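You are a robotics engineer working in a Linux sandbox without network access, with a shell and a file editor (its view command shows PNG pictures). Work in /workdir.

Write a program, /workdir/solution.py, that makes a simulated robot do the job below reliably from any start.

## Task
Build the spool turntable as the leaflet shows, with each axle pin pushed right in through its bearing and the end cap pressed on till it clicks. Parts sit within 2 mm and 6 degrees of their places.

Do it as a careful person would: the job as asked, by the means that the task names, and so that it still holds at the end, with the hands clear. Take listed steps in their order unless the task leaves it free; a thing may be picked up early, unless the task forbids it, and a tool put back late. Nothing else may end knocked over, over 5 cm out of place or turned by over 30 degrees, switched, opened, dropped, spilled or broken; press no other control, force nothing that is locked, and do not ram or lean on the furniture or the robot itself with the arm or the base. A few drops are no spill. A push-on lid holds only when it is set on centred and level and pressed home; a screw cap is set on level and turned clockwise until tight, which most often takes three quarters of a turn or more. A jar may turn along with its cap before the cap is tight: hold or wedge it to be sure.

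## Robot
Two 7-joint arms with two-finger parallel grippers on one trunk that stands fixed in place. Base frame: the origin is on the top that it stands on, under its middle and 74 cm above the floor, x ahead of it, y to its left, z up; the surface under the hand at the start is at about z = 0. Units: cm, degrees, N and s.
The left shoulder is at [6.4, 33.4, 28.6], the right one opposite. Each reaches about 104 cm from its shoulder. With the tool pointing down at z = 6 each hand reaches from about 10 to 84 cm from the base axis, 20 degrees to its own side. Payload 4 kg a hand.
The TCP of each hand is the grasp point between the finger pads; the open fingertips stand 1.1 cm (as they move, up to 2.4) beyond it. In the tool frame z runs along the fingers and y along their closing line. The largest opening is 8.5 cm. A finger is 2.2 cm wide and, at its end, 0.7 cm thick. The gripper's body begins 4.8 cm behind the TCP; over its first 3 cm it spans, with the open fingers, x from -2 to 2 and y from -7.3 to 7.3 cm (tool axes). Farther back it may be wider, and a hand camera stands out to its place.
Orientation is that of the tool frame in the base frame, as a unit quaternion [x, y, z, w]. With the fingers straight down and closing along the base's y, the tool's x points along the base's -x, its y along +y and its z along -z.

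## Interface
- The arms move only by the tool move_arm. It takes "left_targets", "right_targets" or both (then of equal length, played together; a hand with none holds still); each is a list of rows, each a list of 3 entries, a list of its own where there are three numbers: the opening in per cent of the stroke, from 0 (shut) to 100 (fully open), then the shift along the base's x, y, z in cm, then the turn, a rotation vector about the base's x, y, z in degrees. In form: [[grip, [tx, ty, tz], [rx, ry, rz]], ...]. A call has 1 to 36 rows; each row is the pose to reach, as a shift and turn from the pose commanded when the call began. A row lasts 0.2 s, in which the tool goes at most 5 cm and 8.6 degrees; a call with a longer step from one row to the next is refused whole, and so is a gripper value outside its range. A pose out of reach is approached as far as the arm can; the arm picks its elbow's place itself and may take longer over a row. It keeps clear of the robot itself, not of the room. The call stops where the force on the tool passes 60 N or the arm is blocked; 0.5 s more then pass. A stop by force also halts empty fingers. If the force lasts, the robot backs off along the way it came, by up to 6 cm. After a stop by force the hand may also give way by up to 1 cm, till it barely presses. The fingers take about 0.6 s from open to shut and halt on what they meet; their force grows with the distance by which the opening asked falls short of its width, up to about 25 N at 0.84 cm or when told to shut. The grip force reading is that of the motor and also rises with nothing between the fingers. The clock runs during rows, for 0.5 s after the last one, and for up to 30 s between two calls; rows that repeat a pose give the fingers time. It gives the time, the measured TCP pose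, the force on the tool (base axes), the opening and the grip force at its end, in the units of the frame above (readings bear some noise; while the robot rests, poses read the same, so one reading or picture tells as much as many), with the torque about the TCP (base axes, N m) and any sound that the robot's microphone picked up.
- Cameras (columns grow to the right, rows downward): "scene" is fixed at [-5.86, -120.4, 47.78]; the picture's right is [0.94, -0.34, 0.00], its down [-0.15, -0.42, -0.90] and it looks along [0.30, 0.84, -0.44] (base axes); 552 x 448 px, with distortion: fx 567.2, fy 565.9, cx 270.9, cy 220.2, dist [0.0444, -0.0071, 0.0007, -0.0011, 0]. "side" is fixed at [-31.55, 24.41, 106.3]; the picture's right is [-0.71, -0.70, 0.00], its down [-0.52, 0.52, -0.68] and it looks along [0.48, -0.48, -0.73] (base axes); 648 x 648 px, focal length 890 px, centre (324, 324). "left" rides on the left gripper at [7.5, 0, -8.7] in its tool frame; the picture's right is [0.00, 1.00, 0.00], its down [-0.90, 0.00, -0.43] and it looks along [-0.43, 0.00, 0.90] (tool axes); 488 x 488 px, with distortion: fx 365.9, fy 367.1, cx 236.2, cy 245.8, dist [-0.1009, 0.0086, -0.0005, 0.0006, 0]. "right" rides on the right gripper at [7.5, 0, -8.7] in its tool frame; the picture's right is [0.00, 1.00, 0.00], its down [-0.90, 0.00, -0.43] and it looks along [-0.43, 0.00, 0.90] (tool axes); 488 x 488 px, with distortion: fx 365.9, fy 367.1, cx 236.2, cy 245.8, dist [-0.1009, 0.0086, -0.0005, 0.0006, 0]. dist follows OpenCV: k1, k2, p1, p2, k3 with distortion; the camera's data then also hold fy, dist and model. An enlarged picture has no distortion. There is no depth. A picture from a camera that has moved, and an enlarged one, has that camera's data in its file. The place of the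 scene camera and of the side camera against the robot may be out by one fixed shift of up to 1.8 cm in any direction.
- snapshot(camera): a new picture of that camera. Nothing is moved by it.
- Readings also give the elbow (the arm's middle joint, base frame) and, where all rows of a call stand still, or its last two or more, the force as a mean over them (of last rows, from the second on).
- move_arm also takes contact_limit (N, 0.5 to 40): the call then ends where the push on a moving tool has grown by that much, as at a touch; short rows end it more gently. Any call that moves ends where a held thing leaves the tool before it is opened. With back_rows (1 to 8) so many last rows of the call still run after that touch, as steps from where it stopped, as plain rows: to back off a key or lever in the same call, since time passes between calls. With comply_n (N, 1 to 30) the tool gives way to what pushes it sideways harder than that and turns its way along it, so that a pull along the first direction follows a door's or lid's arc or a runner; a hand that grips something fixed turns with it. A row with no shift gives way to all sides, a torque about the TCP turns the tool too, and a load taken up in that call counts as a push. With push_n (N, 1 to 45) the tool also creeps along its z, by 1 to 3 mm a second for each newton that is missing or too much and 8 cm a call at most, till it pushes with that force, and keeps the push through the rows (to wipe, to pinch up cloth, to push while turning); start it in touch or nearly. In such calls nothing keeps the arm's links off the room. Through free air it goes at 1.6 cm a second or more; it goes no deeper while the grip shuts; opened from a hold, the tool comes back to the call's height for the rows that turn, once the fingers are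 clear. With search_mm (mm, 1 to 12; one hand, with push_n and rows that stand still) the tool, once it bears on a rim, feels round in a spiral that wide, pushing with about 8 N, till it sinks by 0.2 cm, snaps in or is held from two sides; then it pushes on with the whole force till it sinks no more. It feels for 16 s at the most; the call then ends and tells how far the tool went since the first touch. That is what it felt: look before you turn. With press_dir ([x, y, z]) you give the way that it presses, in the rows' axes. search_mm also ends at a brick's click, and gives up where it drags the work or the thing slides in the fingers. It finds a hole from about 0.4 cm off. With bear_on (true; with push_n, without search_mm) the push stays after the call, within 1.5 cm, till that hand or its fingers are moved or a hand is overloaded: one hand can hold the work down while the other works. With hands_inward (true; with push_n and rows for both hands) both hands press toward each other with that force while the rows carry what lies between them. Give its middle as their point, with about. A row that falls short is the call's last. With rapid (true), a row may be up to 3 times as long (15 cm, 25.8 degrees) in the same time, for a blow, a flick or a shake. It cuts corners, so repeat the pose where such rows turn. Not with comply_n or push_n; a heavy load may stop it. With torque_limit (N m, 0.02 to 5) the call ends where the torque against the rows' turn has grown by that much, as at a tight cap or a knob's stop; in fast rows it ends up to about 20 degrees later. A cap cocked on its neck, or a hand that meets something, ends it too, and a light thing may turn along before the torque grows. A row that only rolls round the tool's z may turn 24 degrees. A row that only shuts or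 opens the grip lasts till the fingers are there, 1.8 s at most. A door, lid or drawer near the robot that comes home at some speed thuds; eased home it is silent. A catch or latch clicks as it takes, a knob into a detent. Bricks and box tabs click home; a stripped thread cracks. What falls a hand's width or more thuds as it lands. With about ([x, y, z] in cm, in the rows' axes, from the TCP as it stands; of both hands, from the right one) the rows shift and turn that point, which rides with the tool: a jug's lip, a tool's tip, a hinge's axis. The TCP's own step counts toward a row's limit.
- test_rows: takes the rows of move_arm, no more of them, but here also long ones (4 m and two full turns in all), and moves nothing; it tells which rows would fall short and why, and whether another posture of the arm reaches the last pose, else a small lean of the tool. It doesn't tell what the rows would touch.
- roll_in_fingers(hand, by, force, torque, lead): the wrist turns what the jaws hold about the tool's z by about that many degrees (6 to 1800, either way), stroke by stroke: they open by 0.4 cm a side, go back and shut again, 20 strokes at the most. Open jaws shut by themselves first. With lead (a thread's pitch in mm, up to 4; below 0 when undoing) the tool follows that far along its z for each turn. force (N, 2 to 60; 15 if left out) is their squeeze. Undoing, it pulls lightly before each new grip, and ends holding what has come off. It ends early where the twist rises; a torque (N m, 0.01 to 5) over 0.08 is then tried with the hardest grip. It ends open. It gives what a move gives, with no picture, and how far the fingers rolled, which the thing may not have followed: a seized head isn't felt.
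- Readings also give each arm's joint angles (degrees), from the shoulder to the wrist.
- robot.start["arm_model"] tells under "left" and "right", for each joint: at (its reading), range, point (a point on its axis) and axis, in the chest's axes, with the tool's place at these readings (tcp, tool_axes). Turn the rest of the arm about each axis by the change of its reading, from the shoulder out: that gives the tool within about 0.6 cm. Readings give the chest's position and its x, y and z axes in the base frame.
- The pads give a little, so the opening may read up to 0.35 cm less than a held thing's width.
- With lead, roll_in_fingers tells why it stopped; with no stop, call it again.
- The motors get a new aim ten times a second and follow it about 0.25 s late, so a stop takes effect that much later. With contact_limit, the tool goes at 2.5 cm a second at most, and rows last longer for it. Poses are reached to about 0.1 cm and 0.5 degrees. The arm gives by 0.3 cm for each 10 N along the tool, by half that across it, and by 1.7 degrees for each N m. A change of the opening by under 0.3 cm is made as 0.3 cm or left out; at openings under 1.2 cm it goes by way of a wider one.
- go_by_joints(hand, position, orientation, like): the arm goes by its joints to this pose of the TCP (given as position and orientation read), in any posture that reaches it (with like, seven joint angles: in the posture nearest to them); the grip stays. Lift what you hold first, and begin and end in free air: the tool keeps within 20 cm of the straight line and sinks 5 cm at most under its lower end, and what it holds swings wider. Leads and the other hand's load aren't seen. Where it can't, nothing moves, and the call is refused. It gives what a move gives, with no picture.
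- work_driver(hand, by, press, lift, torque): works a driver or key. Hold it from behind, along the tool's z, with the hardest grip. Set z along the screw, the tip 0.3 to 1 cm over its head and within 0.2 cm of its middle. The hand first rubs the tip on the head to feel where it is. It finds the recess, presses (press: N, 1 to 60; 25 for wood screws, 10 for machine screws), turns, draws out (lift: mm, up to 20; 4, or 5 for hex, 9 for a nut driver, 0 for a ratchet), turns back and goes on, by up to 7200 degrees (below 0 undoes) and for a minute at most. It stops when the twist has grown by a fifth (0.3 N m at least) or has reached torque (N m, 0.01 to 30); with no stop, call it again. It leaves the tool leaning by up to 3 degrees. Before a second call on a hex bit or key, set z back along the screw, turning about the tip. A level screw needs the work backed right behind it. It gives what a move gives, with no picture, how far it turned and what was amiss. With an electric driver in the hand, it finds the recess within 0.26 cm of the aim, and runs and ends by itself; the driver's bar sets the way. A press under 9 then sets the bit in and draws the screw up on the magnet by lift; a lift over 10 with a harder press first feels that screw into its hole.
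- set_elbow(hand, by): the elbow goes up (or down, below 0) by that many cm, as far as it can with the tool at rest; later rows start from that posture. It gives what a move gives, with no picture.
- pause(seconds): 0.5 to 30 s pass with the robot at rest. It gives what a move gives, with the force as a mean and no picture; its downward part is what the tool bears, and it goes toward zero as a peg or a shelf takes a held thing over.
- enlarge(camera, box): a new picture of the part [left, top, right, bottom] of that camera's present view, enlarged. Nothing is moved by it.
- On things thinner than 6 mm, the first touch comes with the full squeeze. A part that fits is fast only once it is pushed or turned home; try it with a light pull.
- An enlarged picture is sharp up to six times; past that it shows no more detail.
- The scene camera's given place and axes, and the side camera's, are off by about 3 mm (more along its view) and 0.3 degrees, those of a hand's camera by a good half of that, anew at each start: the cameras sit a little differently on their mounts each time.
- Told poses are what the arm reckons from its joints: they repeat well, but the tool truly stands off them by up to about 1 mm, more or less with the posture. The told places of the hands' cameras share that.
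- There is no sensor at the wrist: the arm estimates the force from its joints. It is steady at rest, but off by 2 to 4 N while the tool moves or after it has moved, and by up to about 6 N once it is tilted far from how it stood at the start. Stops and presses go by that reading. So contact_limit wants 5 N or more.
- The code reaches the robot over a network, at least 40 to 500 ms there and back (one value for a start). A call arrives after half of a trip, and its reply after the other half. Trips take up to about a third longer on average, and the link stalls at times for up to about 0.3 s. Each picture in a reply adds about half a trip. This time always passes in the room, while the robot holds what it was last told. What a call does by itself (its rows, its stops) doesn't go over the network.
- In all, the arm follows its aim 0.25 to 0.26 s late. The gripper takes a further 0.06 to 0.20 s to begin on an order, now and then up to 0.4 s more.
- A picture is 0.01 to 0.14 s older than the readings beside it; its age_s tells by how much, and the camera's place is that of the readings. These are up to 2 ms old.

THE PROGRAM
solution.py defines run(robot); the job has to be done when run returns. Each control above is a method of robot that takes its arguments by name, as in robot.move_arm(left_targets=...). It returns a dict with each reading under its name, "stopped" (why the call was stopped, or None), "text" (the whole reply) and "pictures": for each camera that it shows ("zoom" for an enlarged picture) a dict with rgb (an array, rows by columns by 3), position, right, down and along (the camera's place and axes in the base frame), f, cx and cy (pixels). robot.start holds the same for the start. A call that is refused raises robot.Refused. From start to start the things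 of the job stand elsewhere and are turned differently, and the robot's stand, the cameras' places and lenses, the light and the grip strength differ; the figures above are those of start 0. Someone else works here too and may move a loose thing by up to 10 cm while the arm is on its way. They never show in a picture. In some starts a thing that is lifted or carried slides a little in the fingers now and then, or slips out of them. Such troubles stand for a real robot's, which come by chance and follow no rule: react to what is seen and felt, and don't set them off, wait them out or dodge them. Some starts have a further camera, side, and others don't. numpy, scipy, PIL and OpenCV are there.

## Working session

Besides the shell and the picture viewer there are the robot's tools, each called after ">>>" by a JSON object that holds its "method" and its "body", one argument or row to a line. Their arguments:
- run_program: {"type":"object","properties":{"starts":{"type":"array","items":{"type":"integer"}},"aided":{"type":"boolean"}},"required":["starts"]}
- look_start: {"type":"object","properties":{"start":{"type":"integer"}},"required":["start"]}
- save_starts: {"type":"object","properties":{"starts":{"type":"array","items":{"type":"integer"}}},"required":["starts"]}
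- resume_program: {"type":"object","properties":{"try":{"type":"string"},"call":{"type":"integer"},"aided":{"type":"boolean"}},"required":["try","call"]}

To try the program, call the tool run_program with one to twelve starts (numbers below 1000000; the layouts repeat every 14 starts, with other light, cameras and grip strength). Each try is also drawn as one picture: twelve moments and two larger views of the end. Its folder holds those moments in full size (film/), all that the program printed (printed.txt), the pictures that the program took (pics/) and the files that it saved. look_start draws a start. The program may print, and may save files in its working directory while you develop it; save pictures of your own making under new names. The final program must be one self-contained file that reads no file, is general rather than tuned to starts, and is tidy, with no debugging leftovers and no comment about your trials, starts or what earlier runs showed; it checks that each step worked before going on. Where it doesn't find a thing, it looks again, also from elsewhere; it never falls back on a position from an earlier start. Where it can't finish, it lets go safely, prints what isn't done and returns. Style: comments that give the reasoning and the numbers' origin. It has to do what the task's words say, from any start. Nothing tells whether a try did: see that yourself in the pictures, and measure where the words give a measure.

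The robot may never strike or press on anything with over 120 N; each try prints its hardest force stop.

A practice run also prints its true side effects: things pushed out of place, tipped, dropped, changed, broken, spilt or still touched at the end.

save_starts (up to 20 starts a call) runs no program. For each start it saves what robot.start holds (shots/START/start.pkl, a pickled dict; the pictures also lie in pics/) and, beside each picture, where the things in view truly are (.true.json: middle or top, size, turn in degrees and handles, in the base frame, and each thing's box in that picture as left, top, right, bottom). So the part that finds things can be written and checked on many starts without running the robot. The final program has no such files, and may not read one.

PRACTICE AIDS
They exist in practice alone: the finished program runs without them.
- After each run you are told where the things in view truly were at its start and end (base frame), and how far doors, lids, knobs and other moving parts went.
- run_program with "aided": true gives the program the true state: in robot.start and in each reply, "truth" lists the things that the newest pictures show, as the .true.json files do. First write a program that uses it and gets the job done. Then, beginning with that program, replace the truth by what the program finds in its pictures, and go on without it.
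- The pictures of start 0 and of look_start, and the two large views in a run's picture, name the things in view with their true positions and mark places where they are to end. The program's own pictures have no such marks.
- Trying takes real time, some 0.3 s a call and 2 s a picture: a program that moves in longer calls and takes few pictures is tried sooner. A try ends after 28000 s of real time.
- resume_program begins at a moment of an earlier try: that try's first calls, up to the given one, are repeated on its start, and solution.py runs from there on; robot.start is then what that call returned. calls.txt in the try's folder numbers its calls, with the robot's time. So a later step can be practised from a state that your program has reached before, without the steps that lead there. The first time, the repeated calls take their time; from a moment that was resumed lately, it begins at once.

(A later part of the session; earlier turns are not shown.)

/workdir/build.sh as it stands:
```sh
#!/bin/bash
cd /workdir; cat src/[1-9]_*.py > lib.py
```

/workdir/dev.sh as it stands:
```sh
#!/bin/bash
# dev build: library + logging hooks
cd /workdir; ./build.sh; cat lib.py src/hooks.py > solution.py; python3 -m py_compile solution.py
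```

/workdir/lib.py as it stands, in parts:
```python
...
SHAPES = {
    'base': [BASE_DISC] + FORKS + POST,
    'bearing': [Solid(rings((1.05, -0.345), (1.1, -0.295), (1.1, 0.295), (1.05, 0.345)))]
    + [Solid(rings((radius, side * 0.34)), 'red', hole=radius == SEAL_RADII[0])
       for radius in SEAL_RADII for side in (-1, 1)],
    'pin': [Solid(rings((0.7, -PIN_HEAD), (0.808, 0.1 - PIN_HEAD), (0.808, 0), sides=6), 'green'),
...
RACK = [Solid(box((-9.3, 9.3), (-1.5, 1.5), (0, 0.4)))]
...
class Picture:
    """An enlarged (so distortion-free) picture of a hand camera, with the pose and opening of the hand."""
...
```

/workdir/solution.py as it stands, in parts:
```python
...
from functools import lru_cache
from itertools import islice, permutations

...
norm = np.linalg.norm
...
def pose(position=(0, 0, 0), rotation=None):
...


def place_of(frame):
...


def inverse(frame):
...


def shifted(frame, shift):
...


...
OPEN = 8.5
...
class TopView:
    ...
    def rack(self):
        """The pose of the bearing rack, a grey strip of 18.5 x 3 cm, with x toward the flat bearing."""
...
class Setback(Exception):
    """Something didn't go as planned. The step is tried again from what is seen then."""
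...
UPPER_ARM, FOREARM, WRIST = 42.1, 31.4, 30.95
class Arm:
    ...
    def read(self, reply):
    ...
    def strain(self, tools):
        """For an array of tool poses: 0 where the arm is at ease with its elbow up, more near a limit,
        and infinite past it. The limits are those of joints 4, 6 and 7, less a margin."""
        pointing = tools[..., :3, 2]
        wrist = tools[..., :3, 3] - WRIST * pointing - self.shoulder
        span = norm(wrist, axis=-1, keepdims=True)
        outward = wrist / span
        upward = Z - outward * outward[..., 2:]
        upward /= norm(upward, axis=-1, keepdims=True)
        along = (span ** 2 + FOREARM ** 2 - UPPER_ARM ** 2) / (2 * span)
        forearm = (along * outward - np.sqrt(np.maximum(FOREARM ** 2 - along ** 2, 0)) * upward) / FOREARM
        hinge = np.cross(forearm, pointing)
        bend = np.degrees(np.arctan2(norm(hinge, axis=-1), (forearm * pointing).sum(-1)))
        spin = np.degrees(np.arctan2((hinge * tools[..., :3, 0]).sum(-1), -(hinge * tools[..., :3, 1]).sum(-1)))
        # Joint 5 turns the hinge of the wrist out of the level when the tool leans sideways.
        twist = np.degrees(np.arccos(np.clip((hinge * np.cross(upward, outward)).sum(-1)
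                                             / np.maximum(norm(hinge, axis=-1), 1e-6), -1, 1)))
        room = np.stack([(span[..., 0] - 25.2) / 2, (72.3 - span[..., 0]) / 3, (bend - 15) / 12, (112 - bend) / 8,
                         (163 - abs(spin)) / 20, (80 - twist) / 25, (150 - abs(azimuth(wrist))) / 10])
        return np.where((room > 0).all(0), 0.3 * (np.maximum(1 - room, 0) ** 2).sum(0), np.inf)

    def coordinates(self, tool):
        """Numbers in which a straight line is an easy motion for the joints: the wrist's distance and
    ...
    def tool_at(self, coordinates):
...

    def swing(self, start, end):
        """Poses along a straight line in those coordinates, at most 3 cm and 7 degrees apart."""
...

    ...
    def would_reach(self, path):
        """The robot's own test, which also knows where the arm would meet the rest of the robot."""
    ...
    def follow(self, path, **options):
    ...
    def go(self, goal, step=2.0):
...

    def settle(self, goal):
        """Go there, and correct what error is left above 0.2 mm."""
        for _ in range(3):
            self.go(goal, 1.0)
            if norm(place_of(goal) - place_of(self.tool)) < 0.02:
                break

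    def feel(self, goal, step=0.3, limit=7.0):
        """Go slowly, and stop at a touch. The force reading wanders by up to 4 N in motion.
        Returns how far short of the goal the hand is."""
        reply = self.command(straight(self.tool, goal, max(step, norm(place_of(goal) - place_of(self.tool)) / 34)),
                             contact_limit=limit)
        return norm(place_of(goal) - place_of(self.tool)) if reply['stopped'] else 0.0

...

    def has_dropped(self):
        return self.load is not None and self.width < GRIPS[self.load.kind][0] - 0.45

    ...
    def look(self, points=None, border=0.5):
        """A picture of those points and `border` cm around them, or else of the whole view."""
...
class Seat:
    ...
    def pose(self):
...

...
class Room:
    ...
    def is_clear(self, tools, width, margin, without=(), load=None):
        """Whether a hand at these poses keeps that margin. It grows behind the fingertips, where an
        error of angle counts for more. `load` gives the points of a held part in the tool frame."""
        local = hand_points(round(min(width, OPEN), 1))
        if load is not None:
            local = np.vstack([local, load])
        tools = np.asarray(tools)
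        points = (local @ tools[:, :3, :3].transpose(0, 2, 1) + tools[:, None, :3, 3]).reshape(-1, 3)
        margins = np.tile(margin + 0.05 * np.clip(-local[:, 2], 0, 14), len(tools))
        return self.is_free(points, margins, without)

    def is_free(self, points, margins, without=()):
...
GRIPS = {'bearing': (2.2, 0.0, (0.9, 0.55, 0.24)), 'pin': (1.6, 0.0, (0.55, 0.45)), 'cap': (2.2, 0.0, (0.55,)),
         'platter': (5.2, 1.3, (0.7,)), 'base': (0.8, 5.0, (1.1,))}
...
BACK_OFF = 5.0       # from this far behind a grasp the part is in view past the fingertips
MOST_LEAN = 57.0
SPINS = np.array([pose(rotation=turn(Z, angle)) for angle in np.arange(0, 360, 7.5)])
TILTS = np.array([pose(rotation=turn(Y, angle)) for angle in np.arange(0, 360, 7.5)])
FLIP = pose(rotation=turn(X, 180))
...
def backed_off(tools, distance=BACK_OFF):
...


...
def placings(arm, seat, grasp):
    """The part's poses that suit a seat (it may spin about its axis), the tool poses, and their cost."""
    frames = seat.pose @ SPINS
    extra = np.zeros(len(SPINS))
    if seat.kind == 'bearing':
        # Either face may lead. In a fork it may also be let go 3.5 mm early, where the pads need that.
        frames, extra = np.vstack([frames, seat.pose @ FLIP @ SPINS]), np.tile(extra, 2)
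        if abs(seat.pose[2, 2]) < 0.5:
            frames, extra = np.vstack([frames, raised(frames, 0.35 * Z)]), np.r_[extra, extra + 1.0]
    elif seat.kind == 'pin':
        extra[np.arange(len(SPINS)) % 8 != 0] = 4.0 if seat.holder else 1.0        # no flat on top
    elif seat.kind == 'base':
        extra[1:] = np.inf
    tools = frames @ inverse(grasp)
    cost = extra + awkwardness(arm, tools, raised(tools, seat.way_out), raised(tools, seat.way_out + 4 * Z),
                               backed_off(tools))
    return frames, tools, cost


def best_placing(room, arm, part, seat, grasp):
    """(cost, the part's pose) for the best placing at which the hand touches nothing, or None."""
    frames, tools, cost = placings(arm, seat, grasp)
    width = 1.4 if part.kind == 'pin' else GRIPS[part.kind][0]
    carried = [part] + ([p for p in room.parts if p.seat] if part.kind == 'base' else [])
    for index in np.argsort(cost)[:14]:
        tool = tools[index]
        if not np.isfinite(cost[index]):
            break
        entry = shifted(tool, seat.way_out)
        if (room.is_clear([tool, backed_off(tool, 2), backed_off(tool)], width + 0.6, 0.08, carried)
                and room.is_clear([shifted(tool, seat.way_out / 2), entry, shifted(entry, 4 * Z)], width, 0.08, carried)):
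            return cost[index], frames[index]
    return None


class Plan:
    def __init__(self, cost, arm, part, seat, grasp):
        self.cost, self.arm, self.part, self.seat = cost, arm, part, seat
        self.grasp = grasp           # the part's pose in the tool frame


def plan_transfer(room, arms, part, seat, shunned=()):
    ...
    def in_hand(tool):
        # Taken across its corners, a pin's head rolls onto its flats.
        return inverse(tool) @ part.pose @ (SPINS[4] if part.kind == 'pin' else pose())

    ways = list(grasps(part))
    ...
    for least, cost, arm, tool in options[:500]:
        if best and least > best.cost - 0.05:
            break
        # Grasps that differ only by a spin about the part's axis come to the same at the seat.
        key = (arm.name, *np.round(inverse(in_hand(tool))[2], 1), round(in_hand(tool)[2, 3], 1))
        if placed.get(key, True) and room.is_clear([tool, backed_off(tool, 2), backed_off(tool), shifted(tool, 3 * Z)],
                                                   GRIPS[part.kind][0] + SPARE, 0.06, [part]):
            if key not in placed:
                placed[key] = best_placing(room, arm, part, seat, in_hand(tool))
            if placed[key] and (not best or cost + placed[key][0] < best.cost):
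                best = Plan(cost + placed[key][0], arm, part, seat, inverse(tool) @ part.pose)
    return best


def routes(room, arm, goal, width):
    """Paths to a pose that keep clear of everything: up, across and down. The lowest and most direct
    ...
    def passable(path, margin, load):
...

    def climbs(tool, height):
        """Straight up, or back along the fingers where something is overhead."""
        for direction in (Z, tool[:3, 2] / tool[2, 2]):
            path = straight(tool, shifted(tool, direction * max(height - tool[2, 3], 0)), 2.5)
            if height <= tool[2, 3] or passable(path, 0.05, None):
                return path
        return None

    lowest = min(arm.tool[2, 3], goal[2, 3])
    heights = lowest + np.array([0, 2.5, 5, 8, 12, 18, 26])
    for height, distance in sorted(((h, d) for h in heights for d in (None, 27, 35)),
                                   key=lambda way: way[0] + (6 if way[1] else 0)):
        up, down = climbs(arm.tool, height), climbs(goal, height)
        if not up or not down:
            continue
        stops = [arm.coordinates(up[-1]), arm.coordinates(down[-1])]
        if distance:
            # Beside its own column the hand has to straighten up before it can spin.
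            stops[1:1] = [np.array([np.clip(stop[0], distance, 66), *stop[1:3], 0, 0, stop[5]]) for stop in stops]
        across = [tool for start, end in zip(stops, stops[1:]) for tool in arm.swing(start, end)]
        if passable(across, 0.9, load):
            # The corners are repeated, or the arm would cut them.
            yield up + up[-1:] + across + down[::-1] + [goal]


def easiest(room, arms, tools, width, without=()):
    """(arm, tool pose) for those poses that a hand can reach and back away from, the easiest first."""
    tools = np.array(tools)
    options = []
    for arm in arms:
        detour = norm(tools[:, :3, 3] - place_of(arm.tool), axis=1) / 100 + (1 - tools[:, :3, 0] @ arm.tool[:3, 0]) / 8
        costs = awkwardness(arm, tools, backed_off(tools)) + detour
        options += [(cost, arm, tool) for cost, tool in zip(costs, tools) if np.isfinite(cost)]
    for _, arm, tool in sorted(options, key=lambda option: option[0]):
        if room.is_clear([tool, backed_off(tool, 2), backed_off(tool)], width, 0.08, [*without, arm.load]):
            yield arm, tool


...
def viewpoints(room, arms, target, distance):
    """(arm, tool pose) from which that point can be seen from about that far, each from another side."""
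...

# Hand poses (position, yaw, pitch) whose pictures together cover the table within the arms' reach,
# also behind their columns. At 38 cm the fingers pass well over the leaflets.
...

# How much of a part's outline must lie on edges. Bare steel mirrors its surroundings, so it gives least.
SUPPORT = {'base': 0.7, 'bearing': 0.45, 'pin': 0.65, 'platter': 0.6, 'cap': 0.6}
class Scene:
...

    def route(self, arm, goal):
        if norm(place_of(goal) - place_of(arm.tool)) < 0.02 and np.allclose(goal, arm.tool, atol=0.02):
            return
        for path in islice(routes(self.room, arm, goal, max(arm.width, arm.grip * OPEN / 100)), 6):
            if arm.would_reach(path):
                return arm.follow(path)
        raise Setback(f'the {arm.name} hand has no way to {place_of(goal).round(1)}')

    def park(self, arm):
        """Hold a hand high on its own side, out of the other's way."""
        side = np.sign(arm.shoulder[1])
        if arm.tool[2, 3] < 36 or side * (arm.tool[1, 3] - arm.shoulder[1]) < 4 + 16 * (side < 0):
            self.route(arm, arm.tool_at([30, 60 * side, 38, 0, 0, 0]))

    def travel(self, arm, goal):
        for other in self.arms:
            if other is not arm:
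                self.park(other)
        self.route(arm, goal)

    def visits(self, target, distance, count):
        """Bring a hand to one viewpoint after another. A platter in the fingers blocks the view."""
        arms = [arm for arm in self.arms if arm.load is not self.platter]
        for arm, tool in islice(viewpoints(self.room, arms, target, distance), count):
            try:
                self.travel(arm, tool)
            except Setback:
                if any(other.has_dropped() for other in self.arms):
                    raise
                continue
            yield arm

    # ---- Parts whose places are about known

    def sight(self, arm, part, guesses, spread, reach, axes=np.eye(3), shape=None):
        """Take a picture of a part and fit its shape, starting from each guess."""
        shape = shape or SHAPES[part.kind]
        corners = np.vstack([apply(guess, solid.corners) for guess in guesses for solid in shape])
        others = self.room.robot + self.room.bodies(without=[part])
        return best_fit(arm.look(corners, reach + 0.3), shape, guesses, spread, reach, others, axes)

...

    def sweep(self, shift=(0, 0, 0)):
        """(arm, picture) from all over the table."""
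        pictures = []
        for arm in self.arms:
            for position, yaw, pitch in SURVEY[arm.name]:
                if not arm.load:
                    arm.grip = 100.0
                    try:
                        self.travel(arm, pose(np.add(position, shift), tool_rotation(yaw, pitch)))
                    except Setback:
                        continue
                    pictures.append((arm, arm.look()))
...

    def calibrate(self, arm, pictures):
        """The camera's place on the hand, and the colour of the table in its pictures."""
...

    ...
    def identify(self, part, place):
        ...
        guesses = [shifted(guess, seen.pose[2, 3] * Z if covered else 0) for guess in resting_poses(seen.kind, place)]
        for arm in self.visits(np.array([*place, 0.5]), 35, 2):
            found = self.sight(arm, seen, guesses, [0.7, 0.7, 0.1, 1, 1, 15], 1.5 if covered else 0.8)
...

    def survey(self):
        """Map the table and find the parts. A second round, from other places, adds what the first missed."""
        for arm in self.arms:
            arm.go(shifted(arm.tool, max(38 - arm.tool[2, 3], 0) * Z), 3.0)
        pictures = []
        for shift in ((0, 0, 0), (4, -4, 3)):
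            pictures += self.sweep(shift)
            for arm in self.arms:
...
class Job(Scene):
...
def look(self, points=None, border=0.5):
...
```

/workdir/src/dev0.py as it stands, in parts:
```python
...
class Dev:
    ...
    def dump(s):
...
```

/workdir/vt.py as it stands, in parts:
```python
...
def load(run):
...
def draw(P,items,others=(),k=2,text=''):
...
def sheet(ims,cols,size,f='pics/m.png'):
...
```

>>> {"method": "run_program", "body": {
  "starts": [10],
  "aided": true
}}

```text
start 10: the program ran to its end; ended at 86 s after 56 calls; force stops 0; side effects: none; picture: runs/015_start10/film.png
truly, at the start (base frame, cm): turntable base middle [22.6, -44.0, 3.0], turned 3.0 degrees; ball bearing middle [28.9, -14.8, 1.5], turned 0.0 degrees; axle pin middle [23.4, -23.9, 0.7], turned -175.0 degrees; ball bearing middle [28.9, -18.8, 1.5], turned 0.0 degrees; axle pin middle [9.0, -21.2, 0.7], turned 152.0 degrees; ball bearing middle [28.9, -22.8, 1.5], turned 0.0 degrees; axle pin middle [3.6, -14.8, 0.7], turned -163.0 degrees; ball bearing middle [29.0, -11.4, 1.6], turned -90.0 degrees; platter middle [28.4, -62.0, 1.1], turned -24.0 degrees; end cap middle [4.3, -55.3, 0.8], turned -172.0 degrees; leaflet middle [50.1, -35.7, 13.3], turned -86.0 degrees; leaflet middle [48.9, 27.0, 13.3], turned -90.0 degrees
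truly, at the end (base frame, cm): turntable base middle [22.6, -44.0, 3.0], turned 3.0 degrees; ball bearing middle [28.9, -14.8, 1.5], turned 0.0 degrees; axle pin middle [23.4, -23.9, 0.7], turned -175.0 degrees; ball bearing middle [28.9, -18.8, 1.5], turned 0.0 degrees; axle pin middle [9.0, -21.2, 0.7], turned 152.0 degrees; ball bearing middle [28.9, -22.8, 1.5], turned 0.0 degrees; axle pin middle [3.6, -14.8, 0.7], turned -163.0 degrees; ball bearing middle [29.0, -11.4, 1.6], turned -90.0 degrees; platter middle [28.4, -62.0, 1.1], turned -24.0 degrees; end cap middle [4.3, -55.3, 0.8], turned -172.0 degrees; leaflet middle [50.1, -35.7, 13.3], turned -86.0 degrees
calls 56 t 86.2 pics 0 cpu 1
```

```bash
cd /workdir && cut -c1-300 runs/015_start10/log.txt | grep -v 'mv r 1 '
```

```text
   1    0.8     mv l 1  [45.23 -8.22 34.69] [0 0 0] F [ 0.2 -0.3  0.1] w 8.5 q [ 48  38   4  46  -3  97 135]  
   2    2.0     mv r 3  [ 44.07 -52.45  33.03] [0 0 0] F [-0.5 -0.9 -1.2] w 8.5 q [   0   18   38   84  -11   82 -142]  
   3    7.4     mv l 24  [49.18 48.82 33.45] [164   0   0] F [1.7 1.  0.9] w 8.5 q [  8  24  45  77 -17  86  52]  
   4    9.8     mv l 9  [35.75 62.76 33.01] [-135    0    0] F [3.4 0.9 1.9] w 8.5 q [ -2  22  64  86 -20  85  21]  
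   5   10.9 at [42, 45, 33, 0, 0, 0] elbow [22.6, 34.4, 67.21]
   6   12.7 elbow 20 [17.8, 37.52, 68.7] [-17.8, 16.9, 37.5, 85.2, -10.2, 81.6, 10.5] [35.8  62.71 32.98] []
   7   17.9     mv r 19  [ -1.1  -74.44  32.96] [80  0  0] F [ 0.1 -0.4 -0.8] w 8.5 q [-72  17  38  86 -10  81  10]  
   8   19.0 at [42, -100, 33, 0, 0, 0] elbow [9.19, -45.02, 68.81]
   9   19.9 elbow 3 [9.19, -45.02, 68.81] [-71.9, 16.7, 38.0, 85.5, -10.0, 81.2, 10.3] [ -1.11 -74.43  32.96] []
  10   20.8 elbow 20 [9.19, -45.02, 68.81] [-71.9, 16.7, 38.0, 85.5, -10.0, 81.2, 10.3] [ -1.11 -74.43  32.96] []
  11   26.9     mv r 24  [ 47.92 -34.14  32.99] [178   0   0] F [ 0.2 -0.7 -0.4] w 8.5 q [-4 15 -4 84  1 80 -1]  
  12   31.3     mv r 15  [27.03  3.45 33.03] [-120    0    0] F [ 0.7 -1.7 -0.5] w 8.5 q [ 38  18 -29  84   8  81  -8]  
  13   32.4 at [42, 60, 33, 0, 0, 0] elbow [16.11, -25.79, 68.82]
  14   33.3 elbow 3 [16.11, -25.79, 68.82] [38.5, 17.5, -29.1, 83.7, 8.2, 80.7, -7.7] [27.02  3.44 33.02] []
  15   34.2 elbow 20 [16.11, -25.79, 68.82] [38.5, 17.5, -29.1, 83.7, 8.2, 80.7, -7.7] [27.02  3.45 33.02] []
  16   39.7     mv r 24  [ 33.65 -50.48  13.58] [-120    0    0] F [ 1.2 -0.7 -2. ] w 8.5 q [-40  18 -10 122   4  40  88]  
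  17   40.7     mv r 2  [ 30.57 -53.54  11.97] [-120    0    0] F [ 1.4  0.5 -1.2] w 8.5 q [-47  19  -8 125   5  36  96]  
  18   41.8 at [32, -40, 12, 0, 0, 100] elbow [15.0, -43.41, 68.39]
  19   42.7 elbow 2 [15.0, -43.41, 68.39] [-46.7, 19.2, -8.4, 125.0, 4.7, 36.0, 95.2] [ 30.61 -53.52  12.  ] []
  20   43.6 elbow 20 [15.0, -43.41, 68.39] [-46.8, 19.2, -8.4, 125.0, 4.7, 36.0, 95.2] [ 30.6  -53.52  12.01] []
  22   46.0 small 0.02 [0.01 0.   0.  ] [0.01 0.   0.  ]
  24   48.4 small 0.02 [0. 0. 0.] [0. 0. 0.]
  26   50.8 small 0.02 [0. 0. 0.] [-0.01  0.   -0.01]
  28   53.2 small 0.02 [ 0.03 -0.04  0.  ] [ 0.04 -0.03  0.01]
  30   55.6 small -0.04 [0. 0. 0.] [0. 0. 0.]
  32   58.0 small -0.04 [0. 0. 0.] [0. 0. 0.]
  34   60.4 small -0.04 [-0.1  -0.06  0.01] [-0.09 -0.05  0.02]
  36   62.9 small 0.1 [ 0.1   0.03 -0.01] [ 0.09  0.03 -0.01]
  38   65.3 small 0.1 [0.08 0.05 0.  ] [0.07 0.04 0.  ]
  40   67.7 small -0.1 [-0.09 -0.01 -0.01] [-0.08 -0.01  0.  ]
  42   70.1 small -0.2 [-0.25 -0.01 -0.02] [-0.23  0.   -0.02]
  44   72.5 small 0.3 [ 0.34 -0.05  0.02] [ 0.32 -0.05  0.02]
  46   75.1     mv r 5  [ 30.66 -53.59  12.02] [-120    0    0] F [ 0.8 -1.2 -0.8] w 8.5 q [-47  19  -8 125   5  36  95]  
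  46   75.1 back [-0.06  0.    0.  ]
  48   77.3     mv r 4  [ 30.72 -53.66  11.93] [-120    0    0] F [ 0.1 -0.5 -0.9] w 8.5 q [-47  20  -8 125   5  36  95]  
  48   77.3 back [ 0.   -0.07 -0.09]
  50   79.1     mv r 2  [ 30.68 -53.65  12.02] [-120    0    0] F [-0.8  0.   0. ] w 8.5 q [-47  19  -8 125   5  36  95]  
  50   79.1 back [-0.04 -0.06  0.  ]
  52   81.3     mv r 4  [ 30.77 -53.67  12.01] [-120    0    0] F [-0.7 -0.6 -1.3] w 8.5 q [-47  19  -8 125   5  36  95]  
  52   81.3 back [ 0.05 -0.08 -0.01]
  54   83.4     mv r 3  [ 30.68 -53.56  11.95] [-120    0    0] F [-0.8 -0.3 -0.8] w 8.5 q [-47  19  -8 125   5  36  95]  
  54   83.4 back [-0.04  0.03 -0.07]
  56   86.2     mv r 7  [ 30.78 -53.57  11.96] [-120    0    0] F [1.4 0.2 0.2] w 8.5 q [-47  19  -8 125   5  36  95]  
  56   86.2 back [ 0.06  0.02 -0.06]
```

```bash
cd /workdir && cat > ed.py <<'EOF'
def sub(f,a,b):
    import glob
    f=glob.glob(f'/workdir/src/{f}*.py')[0]
    s=open(f).read(); assert s.count(a)==1,(f,a,s.count(a)); open(f,'w').write(s.replace(a,b))
def between(f,a,b,new):
    """replace from marker a up to (not including) marker b"""
    import glob
    f=glob.glob(f'/workdir/src/{f}*.py')[0]
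    s=open(f).read(); assert s.count(a)==1,(f,a,s.count(a)); i=s.index(a); j=s.index(b,i+1) if b else len(s); open(f,'w').write(s[:i]+new+s[j:])
EOF
python3 - <<'EOF'
from ed import *
sub(5,"""and infinite past it. The limits are those of joints 4, 6 and 7, less a margin.\"\"\"""",
"""and infinite past it. The limits are those of the joints, less a margin. The upper arm also
        has to lean toward the wrist: if it passes the vertical, joint 1 can run round to its end.\"\"\"""")
sub(5,"""        room = np.stack([(span[..., 0] - 25.2) / 2, (72.3 - span[..., 0]) / 3, (bend - 15) / 12, (112 - bend) / 8,
""","""        elbow_out = ((wrist - FOREARM * forearm) * wrist)[..., :2].sum(-1) / norm(wrist[..., :2], axis=-1)
        room = np.stack([(span[..., 0] - 25.2) / 2, (72.3 - span[..., 0]) / 3, (elbow_out - 2) / 5,
                         (bend - 15) / 12, (112 - bend) / 8,
""")
between(5,'    def settle(self','    def feel(','''    def settle(self, goal):
        """Correct an error of place above half a mm, which is about the least that the joints resolve."""
        for _ in range(2):
            if norm(place_of(goal) - place_of(self.tool)) > 0.05 or not np.allclose(goal[:3, :3], self.tool[:3, :3], atol=0.015):
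                self.go(goal, 1.0)

''')
sub(5,"""    def has_dropped(self):""","""    def raise_elbow(self):
        \"\"\"The elbow drifts sideways in long moves, and that uses up the range of the wrist.\"\"\"
        try:
            self.read(self.robot.set_elbow(hand=self.name, by=20))
        except self.robot.Refused:
            pass

    def has_dropped(self):""")
sub(6,"""        margins = np.tile(margin + 0.05 * np.clip(-local[:, 2], 0, 14), len(tools))
        return self.is_free(points, margins, without)
""","""        margins = (margin + np.zeros(len(tools)))[:, None] + 0.05 * np.clip(-local[:, 2], 0, 14)
        return self.is_free(points, margins.ravel(), without)
""")
between(6,'    lowest = min(arm.tool','\n\ndef easiest','''    lowest = min(arm.tool[2, 3], goal[2, 3])
    detours = ((0, None), (6, (30, 0)), (9, (PARK_DISTANCE, 0)), (25, (PARK_DISTANCE, PARK_HEIGHT)))
    for rise, (_, detour) in sorted(product((0, 2.5, 5, 8, 12, 18, 26), detours), key=lambda way: way[0] + way[1][0]):
        up, down = climbs(arm.tool, lowest + rise), climbs(goal, lowest + rise)
        if not up or not down:
            continue
        stops = [arm.coordinates(up[-1]), arm.coordinates(down[-1])]
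        if detour:
            # Beside its own column the hand has to move out and straighten up before it can spin.
            stops[1:1] = [np.array([np.clip(stop[0], detour[0], 60), stop[1], max(stop[2], detour[1]), 0, 0, stop[5]])
                          for stop in stops]
        across = [tool for start, end in zip(stops, stops[1:]) for tool in arm.swing(start, end)]
        # The ends may lie close to something; the margin for the arm's lag grows away from them.
        from_ends = np.minimum(np.arange(len(across)) + 1, np.arange(len(across))[::-1])
        if passable(across, np.minimum(0.06 + 0.3 * from_ends, 0.9), load):
            # The corners are repeated, or the arm would cut them.
            yield up + up[-1:] + across + down[::-1] + [goal]
''')
sub(6,"MOST_LEAN = 57.0\n","MOST_LEAN = 57.0\nPARK_DISTANCE, PARK_HEIGHT = 42.0, 33.0          # clear of the leaflets, with the arm at ease\n")
sub(1,"islice, permutations","islice, permutations, product")
between(6,'def best_placing(','class Plan:','''def clear_placings(room, arm, part, seat, grasp):
    """(cost, the part's pose) for the placings at which the hand touches nothing, the best first."""
    frames, tools, cost = placings(arm, seat, grasp)
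    width = GRIPS[part.kind][0]
    carried = [part] + ([p for p in room.parts if p.seat] if part.kind == 'base' else [])
    for index in np.argsort(cost)[:min(20, np.isfinite(cost).sum())]:
        tool = tools[index]
        entry = shifted(tool, seat.way_out)
        if (room.is_clear([tool, backed_off(tool, 2), backed_off(tool)], width + 0.6, 0.08, carried)
                and room.is_clear([shifted(tool, seat.way_out / 2), entry, shifted(entry, 4 * Z)], width, 0.08, carried)):
            yield cost[index], frames[index]


''')
sub(6,"placed[key] = best_placing(room, arm, part, seat, in_hand(tool))","placed[key] = next(clear_placings(room, arm, part, seat, in_hand(tool)), None)")
sub(6,"""        # Taken across its corners, a pin's head rolls onto its flats.
        return inverse(tool) @ part.pose @ (SPINS[4] if part.kind == 'pin' else pose())
""","""        return inverse(tool) @ part.pose
""")
sub(6,"4.0 if seat.holder else 1.0        # no flat on top","2.0 if seat.holder else 1.0        # no flat on top")

between(7,'# Hand poses (position','# How much of a part','''# Views toward each arm's own column that together cover the table within its reach: the bearing from
# the shoulder, and how far the hand leans outward. An idle hand is parked at its first view.
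SURVEY = {'left': [(25, 0), (-25, 12), (-65, 0)],
          'right': [(-75, 12), (-115, 0), (-40, 0), (-10, 12), (30, 0), (70, 0)]}

''')
between(7,'    def route(self','    # ---- Parts whose','''    def route(self, arm, goal):
        """Bring a hand to a pose. Returns False, with the hand unmoved, if there is no way."""
        if norm(place_of(goal) - place_of(arm.tool)) < 0.15 and np.allclose(goal[:3, :3], arm.tool[:3, :3], atol=0.02):
            return True
        for attempt, path in enumerate(islice(routes(self.room, arm, goal, max(arm.width, arm.grip * OPEN / 100)), 4)):
            if attempt == 1:
                arm.raise_elbow()
            if arm.would_reach(path):
                arm.follow(path)
                return True
        return False

    @staticmethod
    def survey_pose(arm, bearing, lean):
        return arm.tool_at([PARK_DISTANCE, bearing, PARK_HEIGHT, 0, -lean, 0])

    def park(self, arm):
        if not self.route(arm, self.survey_pose(arm, *SURVEY[arm.name][0])):
            raise Setback(f'the {arm.name} hand cannot get out of the way')

    def travel(self, arm, goal):
        """Like route, after the other hand has made room."""
        for other in self.arms:
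            if other is not arm:
                self.park(other)
        return self.route(arm, goal)

    def visits(self, target, distance, count):
        """Bring a hand to one viewpoint after another. A platter in the fingers blocks the view."""
        arms = [arm for arm in self.arms if arm.load is not self.platter]
        ways = islice(viewpoints(self.room, arms, target, distance), count + 3)
        return islice((arm for arm, tool in ways if self.travel(arm, tool)), count)

''')
between(7,'    def sweep(self','    def calibrate','''    def sweep(self, offset):
        """(arm, picture) from all over the table, with the views' bearings changed by `offset`."""
        pictures = []
        for arm in self.arms:
            if not arm.load:
                arm.grip = 100.0
                for bearing, lean in SURVEY[arm.name][::-1 if arm.name == 'left' else 1]:
                    if self.travel(arm, self.survey_pose(arm, bearing + offset, lean)):
                        pictures.append((arm, arm.look()))
        return pictures

''')
sub(7,"max(38 - arm.tool[2, 3], 0)","max(PARK_HEIGHT - arm.tool[2, 3], 0)")
sub(7,"""        for shift in ((0, 0, 0), (4, -4, 3)):
            pictures += self.sweep(shift)""","""        for offset in (0, 15):
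            pictures += self.sweep(offset)""")
sub(7,"""            for shift in ((0, 0, 0), (4, -4, 3)):
                yield self.sweep(shift)""","""            for offset in (0, 15):
                yield self.sweep(offset)""")
sub(7,"self.visits(np.array([*place, 0.5]), 35, 2)","self.visits(np.array([*place, 0.5]), 30, 2)")
EOF
cat > exp/e12.py <<'EOF'
def _run(robot):
    job = Job(robot); job.survey()
    pickle.dump(dict(start=robot.start, parts=[(p.kind, p.pose) for p in job.room.parts], rack=job.room.rack[0][1], heights=job.room.heights), open('world.pkl', 'wb'))
    print([p.kind for p in job.room.parts if not p.found])
EOF
./dev.sh; cat exp/e12.py >> solution.py
```

```text
(no output)
```

>>> {"method": "run_program", "body": {
  "starts": [6,12,5],
  "aided": true
}}

```text
start 6: the program ran to its end; ended at 109 s after 79 calls; force stops 0; side effects: none; picture: runs/016_start6/film.png
truly, at the start (base frame, cm): turntable base middle [22.7, -26.1, 3.0], turned 170.0 degrees; ball bearing middle [23.9, 0.2, 1.5], turned 0.0 degrees; axle pin middle [11.5, -22.9, 0.7], turned -154.0 degrees; ball bearing middle [23.9, -3.8, 1.5], turned 0.0 degrees; axle pin middle [14.9, -2.2, 0.7], turned -157.0 degrees; ball bearing middle [23.9, -7.8, 1.5], turned 0.0 degrees; axle pin middle [6.1, 6.1, 0.7], turned -158.0 degrees; ball bearing middle [24.0, 3.6, 1.6], turned -90.0 degrees; platter middle [23.3, -46.2, 1.1], turned 106.0 degrees; end cap middle [-0.9, -23.7, 0.8], turned 13.0 degrees; leaflet middle [44.7, -24.3, 13.3], turned -86.0 degrees
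truly, at the end (base frame, cm): turntable base middle [22.7, -26.1, 3.0], turned 170.0 degrees; ball bearing middle [23.9, 0.2, 1.5], turned 0.0 degrees; axle pin middle [11.5, -22.9, 0.7], turned -154.0 degrees; ball bearing middle [23.9, -3.8, 1.5], turned 0.0 degrees; axle pin middle [14.9, -2.2, 0.7], turned -157.0 degrees; ball bearing middle [23.9, -7.8, 1.5], turned 0.0 degrees; axle pin middle [6.1, 6.1, 0.7], turned -158.0 degrees; ball bearing middle [24.0, 3.6, 1.6], turned -90.0 degrees; platter middle [23.3, -46.2, 1.1], turned 106.0 degrees; end cap middle [-0.9, -23.7, 0.8], turned 13.0 degrees; leaflet middle [43.9, 42.0, 13.3], turned -90.0 degrees; clogged hot end middle [15.9, 24.9, 1.5], turned -90.0 degrees
Traceback (most recent call last):
  File "solution.py", line 1579, in run
    try: _run(Spy(robot))
         ~~~~^^^^^^^^^^^^
  File "solution.py", line 1587, in _run
    pickle.dump(dict(start=robot.start, parts=[(p.kind, p.pose) for p in job.room.parts], rack=job.room.rack[0][1], heights=job.room.heights), open('world.pkl', 'wb'))
                                                                                               ~~~~~~~~~~~~~^^^
IndexError: list index out of range

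calls 79 t 109.2 pics 18 cpu 4

start 12: the program ran to its end; ended at 102 s after 60 calls; force stops 0; side effects: none; picture: runs/016_start12/film.png
truly, at the start (base frame, cm): turntable base middle [19.1, -32.9, 3.0], turned 102.0 degrees; ball bearing middle [28.9, -9.8, 1.5], turned 0.0 degrees; axle pin middle [17.3, -18.8, 0.7], turned -179.0 degrees; ball bearing middle [28.9, -13.8, 1.5], turned 0.0 degrees; axle pin middle [23.6, -20.1, 0.7], turned -176.0 degrees; ball bearing middle [28.9, -17.8, 1.5], turned 0.0 degrees; ball bearing middle [29.0, -6.4, 1.6], turned -90.0 degrees; platter middle [24.8, -53.7, 1.1], turned 19.0 degrees; end cap middle [-1.6, -37.5, 0.8], turned 87.0 degrees; leaflet middle [44.1, -21.4, 13.3], turned -86.0 degrees; clogged hot end middle [20.9, 14.9, 1.5], turned -90.0 degrees; leaflet middle [48.9, 32.0, 13.3], turned -90.0 degrees
truly, at the end (base frame, cm): turntable base middle [19.1, -32.9, 3.0], turned 102.0 degrees; ball bearing middle [28.9, -9.8, 1.5], turned 0.0 degrees; axle pin middle [17.3, -18.8, 0.7], turned -179.0 degrees; ball bearing middle [28.9, -13.8, 1.5], turned 0.0 degrees; axle pin middle [23.6, -20.1, 0.7], turned -176.0 degrees; ball bearing middle [28.9, -17.8, 1.5], turned 0.0 degrees; axle pin middle [5.8, -18.3, 0.7], turned 157.0 degrees; ball bearing middle [29.0, -6.4, 1.6], turned -90.0 degrees; platter middle [24.8, -53.7, 1.1], turned 19.0 degrees; end cap middle [-1.6, -37.5, 0.8], turned 87.0 degrees; leaflet middle [48.9, 32.0, 13.3], turned -90.0 degrees
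[]
calls 60 t 100.9 pics 15 cpu 4

start 5: the program ran to its end; ended at 86 s after 63 calls; force stops 0; side effects: none; picture: runs/016_start5/film.png
truly, at the start (base frame, cm): turntable base middle [11.3, -57.2, 3.0], turned 140.0 degrees; ball bearing middle [28.9, -34.8, 1.5], turned 0.0 degrees; axle pin middle [20.6, -45.2, 0.7], turned 155.0 degrees; ball bearing middle [28.9, -38.8, 1.5], turned 0.0 degrees; axle pin middle [25.1, -51.8, 0.7], turned 179.0 degrees; ball bearing middle [28.9, -42.8, 1.5], turned 0.0 degrees; axle pin middle [15.4, -37.4, 0.7], turned -157.0 degrees; ball bearing middle [29.0, -31.4, 1.6], turned -90.0 degrees; platter middle [29.2, -64.9, 1.1], turned 82.0 degrees; end cap middle [13.4, -74.0, 0.8], turned -156.0 degrees; leaflet middle [50.5, -60.2, 13.3], turned -87.0 degrees; leaflet middle [48.9, 7.0, 13.3], turned -90.0 degrees; clamp nut middle [25.3, 5.6, 7.0], turned -90.0 degrees; fan shroud middle [22.8, 7.0, 5.0], turned -90.0 degrees; clogged hot end middle [20.9, -10.1, 1.5], turned -90.0 degrees; scrap tray middle [23.0, 27.0, 1.3], turned -87.0 degrees
truly, at the end (base frame, cm): turntable base middle [11.3, -57.2, 3.0], turned 140.0 degrees; ball bearing middle [28.9, -34.8, 1.5], turned 0.0 degrees; axle pin middle [20.6, -45.2, 0.7], turned 155.0 degrees; ball bearing middle [28.9, -38.8, 1.5], turned 0.0 degrees; axle pin middle [25.1, -51.8, 0.7], turned 179.0 degrees; ball bearing middle [28.9, -42.8, 1.5], turned 0.0 degrees; axle pin middle [15.4, -37.4, 0.7], turned -157.0 degrees; ball bearing middle [29.0, -31.4, 1.6], turned -90.0 degrees; platter middle [29.2, -64.9, 1.1], turned 82.0 degrees; end cap middle [13.4, -74.0, 0.8], turned -156.0 degrees; leaflet middle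 [50.5, -60.2, 13.3], turned -87.0 degrees
[]
calls 63 t 86.1 pics 15 cpu 4
```

```bash
cd /workdir; for s in 6 12 5; do grep -v '  mv ' runs/016_start$s/log.txt | grep -v wide | cut -c1-170; done;  grep '  mv ' runs/016_start6/log.txt | cut -c1-170
```

```text
   0    0.0 SURVEY 
  79  109.2   -> mounts [(9, [0.13, -0.08, -0.15], 0.22), (18, [-0.06, -0.17, 0.01], 0.07)]
   0    0.0 SURVEY 
  38   62.8 IDENTIFY base [ 19.25 -32.75]
  42   70.5   see#9 identify r base s=0.86 L=78 d=[-0.22 -0.17  0.03] a=8.4 z=0.03 err [-0.06 -0.02  0.03] T [19.1, -32.9, 3.0] y102 t0 0.7s
  42   70.5 IDENTIFY pin [  5.34 -18.16]
  46   76.4   see#10 identify r pin s=0.81 L=11 d=[-0.2   0.16  0.01] a=6.9 z=0.71 err [-0.08 -0.    0.01] T [5.8, -18.3, 0.7] y157 t90 0.5s
  46   76.4 IDENTIFY pin [ 23.27 -20.19]
  50   82.7   see#11 identify r pin s=0.90 L=11 d=[-0.36  0.    0.04] a=3.8 z=0.74 err [-0.04 -0.07  0.04] T [23.6, -20.1, 0.7] y-176 t90 0.5s
  50   82.7 IDENTIFY pin [ 16.9 -18.8]
  51   82.7   see#12 identify r pin s=0.71 L=11 d=[-0.31 -0.06  0.02] a=1.6 z=0.72 err [-0.05 -0.06  0.02] T [17.3, -18.8, 0.7] y-179 t90 0.5s
  51   82.7 IDENTIFY platter [ 25.   -53.75]
  55   91.6   see#13 identify r platter s=0.85 L=61 d=[-0.31  0.03  0.01] a=1.2 z=0.01 err [-0.11 -0.02  0.01] T [24.8, -53.7, 1.1] y19 t0 0.0s
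  55   91.6 IDENTIFY cap [ -1.44 -37.5 ]
  60  100.9   see#14 identify r cap s=0.99 L=8 d=[-0.07 -0.03 -0.02] a=0.9 z=0.73 err [ 0.1  -0.02 -0.07] T [-1.6, -37.5, 0.8] y87 t0 0.2s
  60  100.9   -> mounts [(3, [-0.12, -0.07, 0.01], 0.25), (6, [0.06, 0.13, -0.01], 0.25)]
   0    0.0 SURVEY 
  38   52.6 IDENTIFY base [ 11.25 -57.5 ]
  43   64.0   see#9 identify r base s=0.87 L=78 d=[0.02 0.33 0.03] a=9.9 z=0.03 err [-0.03  0.04  0.03] T [11.3, -57.2, 3.0] y140 t0 0.7s
  43   64.0 IDENTIFY pin [ 24.52 -51.85]
  47   68.6   see#10 identify r pin s=0.86 L=11 d=[-0.21  0.01  0.03] a=0.6 z=0.73 err [-0.14 -0.04  0.03] T [25.1, -51.8, 0.7] y179 t90 0.5s
  47   68.6 IDENTIFY pin [ 20.22 -45.21]
  51   72.6   see#11 identify r pin s=0.75 L=11 d=[-0.36  0.33  0.  ] a=5.8 z=0.70 err [-0.17  0.02  0.  ] T [20.6, -45.2, 0.7] y155 t90 0.5s
  51   72.6 IDENTIFY pin [ 15.02 -37.65]
  55   76.8   see#12 identify r pin s=0.74 L=11 d=[-0.28 -0.1   0.02] a=7.1 z=0.72 err [-0.09 -0.05  0.02] T [15.4, -37.4, 0.7] y-157 t90 0.5s
  55   76.8 IDENTIFY platter [ 29. -65.]
  59   82.0   see#13 identify r platter s=0.84 L=61 d=[ 0.06  0.11 -0.01] a=0.9 z=-0.01 err [-0.13  0.01 -0.01] T [29.2, -64.9, 1.1] y82 t0 0.0s
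  59   82.0 IDENTIFY cap [ 13.28 -73.98]
  63   86.1   see#14 identify r cap s=1.00 L=8 d=[ 0.01 -0.06 -0.01] a=1.7 z=0.74 err [-0.11 -0.04 -0.06] T [13.4, -74.0, 0.8] y-156 t0 0.2s
  63   86.1   -> mounts [(3, [0.2, 0.08, 0.14], 0.26), (5, [0.05, -0.23, -0.27], 0.25)]
   1    1.0     mv l 2  [54.07 -5.91 32.97] [0 0 0] F [ 1.2 -0.8 -1.3] w 8.52 q [ 39  48   0  29   0 103 141]  
   2    1.8     mv r 1  [ 36.33 -53.09  34.69] [0 0 0] F [-0.1  0.   0. ] w 8.52 q [ -14    7   23   92   -3   82 -143]  
   4    6.4     mv r 20  [ 18.55 -79.8   32.99] [105 -12   0] F [ 0.9  0.4 -0.9] w 8.52 q [-57  16  24  86  -8  68   7]  
   6   11.2     mv l 21  [23.74 -5.07 33.02] [115   0   0] F [1.2 0.7 0.2] w 8.52 q [77 15 17 85 -4 80  5]  
  10   16.2     mv l 16  [49.89 12.61 33.01] [155 -12   0] F [ 0.1  0.2 -0.6] w 8.52 q [ 50  17  35  86 -12  69  11]  
  14   21.9     mv l 19  [44.02 50.7  33.03] [-155    0    0] F [-0.4 -1.2 -0.8] w 8.52 q [ 13  19  54  86 -16  83  17]  
  20   28.1     mv r 16  [-11.78 -71.01  32.97] [65  0  0] F [-0.7 -1.4  1.2] w 8.52 q [-86  17  41  86 -11  82  12]  
  24   34.5     mv r 23  [ 38.17 -59.92  33.01] [140   0   0] F [-1.2 -0.6 -1.4] w 8.52 q [-32  15  10  85  -3  81   3]  
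  28   38.9     mv r 13  [ 53.22 -41.96  32.87] [169 -14  -2] F [-15.4  -8.6  -2.5] w 8.52 q [-16  14  -5  89  -1  64   0]  
  32   43.9     mv r 16  [ 42.8  -11.53  33.12] [-148    2    2] F [ 0.  -0.1 -0.1] w 8.52 q [ 17  19 -21  81   8  84  -6]  
  36   48.5     mv r 14  [20.35  6.51 33.  ] [-110    0    0] F [-0.3  0.7  0.3] w 8.52 q [ 44  19 -36  83  11  82 -10]  
  40   56.0     mv r 24  [ 51.06 -39.26  33.04] [172  -6   0] F [-0.3 -0.2 -0.4] w 8.52 q [-12  15  -5  84   1  74  -1]  
  41   60.8     mv r 21  [ 18.52 -79.7   32.98] [105 -12   0] F [-0.4  0.2  0.7] w 8.52 q [-57  16  25  86  -8  68   7]  
  43   66.3     mv l 23  [32.98  0.78 32.98] [130   0   0] F [-0.5 -0.3  0.3] w 8.52 q [67 15 22 85 -5 80  5]  
  47   71.3     mv l 16  [53.68 24.65 32.99] [170 -12   0] F [ 0.3  0.4 -0.7] w 8.52 q [ 39  17  40  86 -14  69  13]  
  51   76.9     mv l 19  [38.15 59.98 33.01] [-140    0    0] F [ 0.7 -0.7  0. ] w 8.52 q [  0  20  58  86 -17  83  18]  
  55   80.3     mv l 8  [44.06 50.75 33.02] [-155    0    0] F [-0.8 -0.1  0.1] w 8.52 q [ 13  20  54  86 -16  83  16]  
  57   82.7     mv r 9  [ 30.24 -74.97  32.93] [120 -12   0] F [-0.5 -0.2  0.3] w 8.52 q [-46  16  19  86  -6  67   6]  
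  61   87.7     mv r 16  [ -1.27 -74.31  33.03] [80  0  0] F [-0.3 -0.3 -0.4] w 8.52 q [-75  16  34  86  -9  81   9]  
  65   94.1     mv r 23  [ 44.04 -50.82  32.98] [155   0   0] F [-0.2 -0.6 -0.6] w 8.52 q [-23  15   3  84  -1  81   1]  
  69   98.5     mv r 13  [ 53.68 -29.47  33.15] [-178  -16   -2] F [-21.4 -13.   -0.4] w 8.52 q [ -5  12 -10  91   0  61  -2]  
  73  103.5     mv r 16  [36.2  -2.64 32.83] [-132    4    1] F [ 0.3 -0.8  0.5] w 8.52 q [ 28  22 -27  78  11  87  -7]  
  77  108.1     mv r 14  [ 9.65  8.85 33.03] [-95   0   0] F [-0.2 -0.1 -0.7] w 8.52 q [ 56  20 -41  83  13  82 -12]  
```

```bash
cd /workdir && ls runs/016_start6/film | head -20; cat > rv.py <<'EOF'
# dev: view recorded pictures of a run: rv.py RUN "[ids]" cols size
import sys
from vt import *
def loadrec(run):
    d=pickle.load(open(glob.glob(f'runs/{run}*')[0]+'/rec.pkl','rb')); return d
def P_of(r):
    d=dict(r['data']); d['rgb']=cv2.imdecode(d['rgb'],1); return Picture(d,r['tool'],r['width'],r['mount'])
def others_of(r):
    o=[(s,f) for k,f in r.get('parts',[]) for s in SHAPES[k] if s.faces is not None]
    return o+([(s,r['rack']) for s in RACK] if r.get('rack') is not None else [])
if __name__=='__main__':
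    R=loadrec(sys.argv[1])['rec']; ims=[]
    for i in eval(sys.argv[2]):
        r=R[i]; P=P_of(r)
        ims.append(draw(P,[(SHAPES[r['kind']],r['result'])] if r['kind'] and len(sys.argv)<6 else [],others_of(r),1,f"{i} {r['who']} {r.get('support',0):.2f}"))
    sheet(ims,int(sys.argv[3]),int(sys.argv[4]))
EOF
./py rv.py 016_start6 "range(9)" 5 320
```

```text
00_0s.png
01_12s.png
02_23s.png
03_28s.png
04_40s.png
05_51s.png
06_61s.png
07_72s.png
08_84s.png
09_89s.png
10_100s.png
11_109s.png
```

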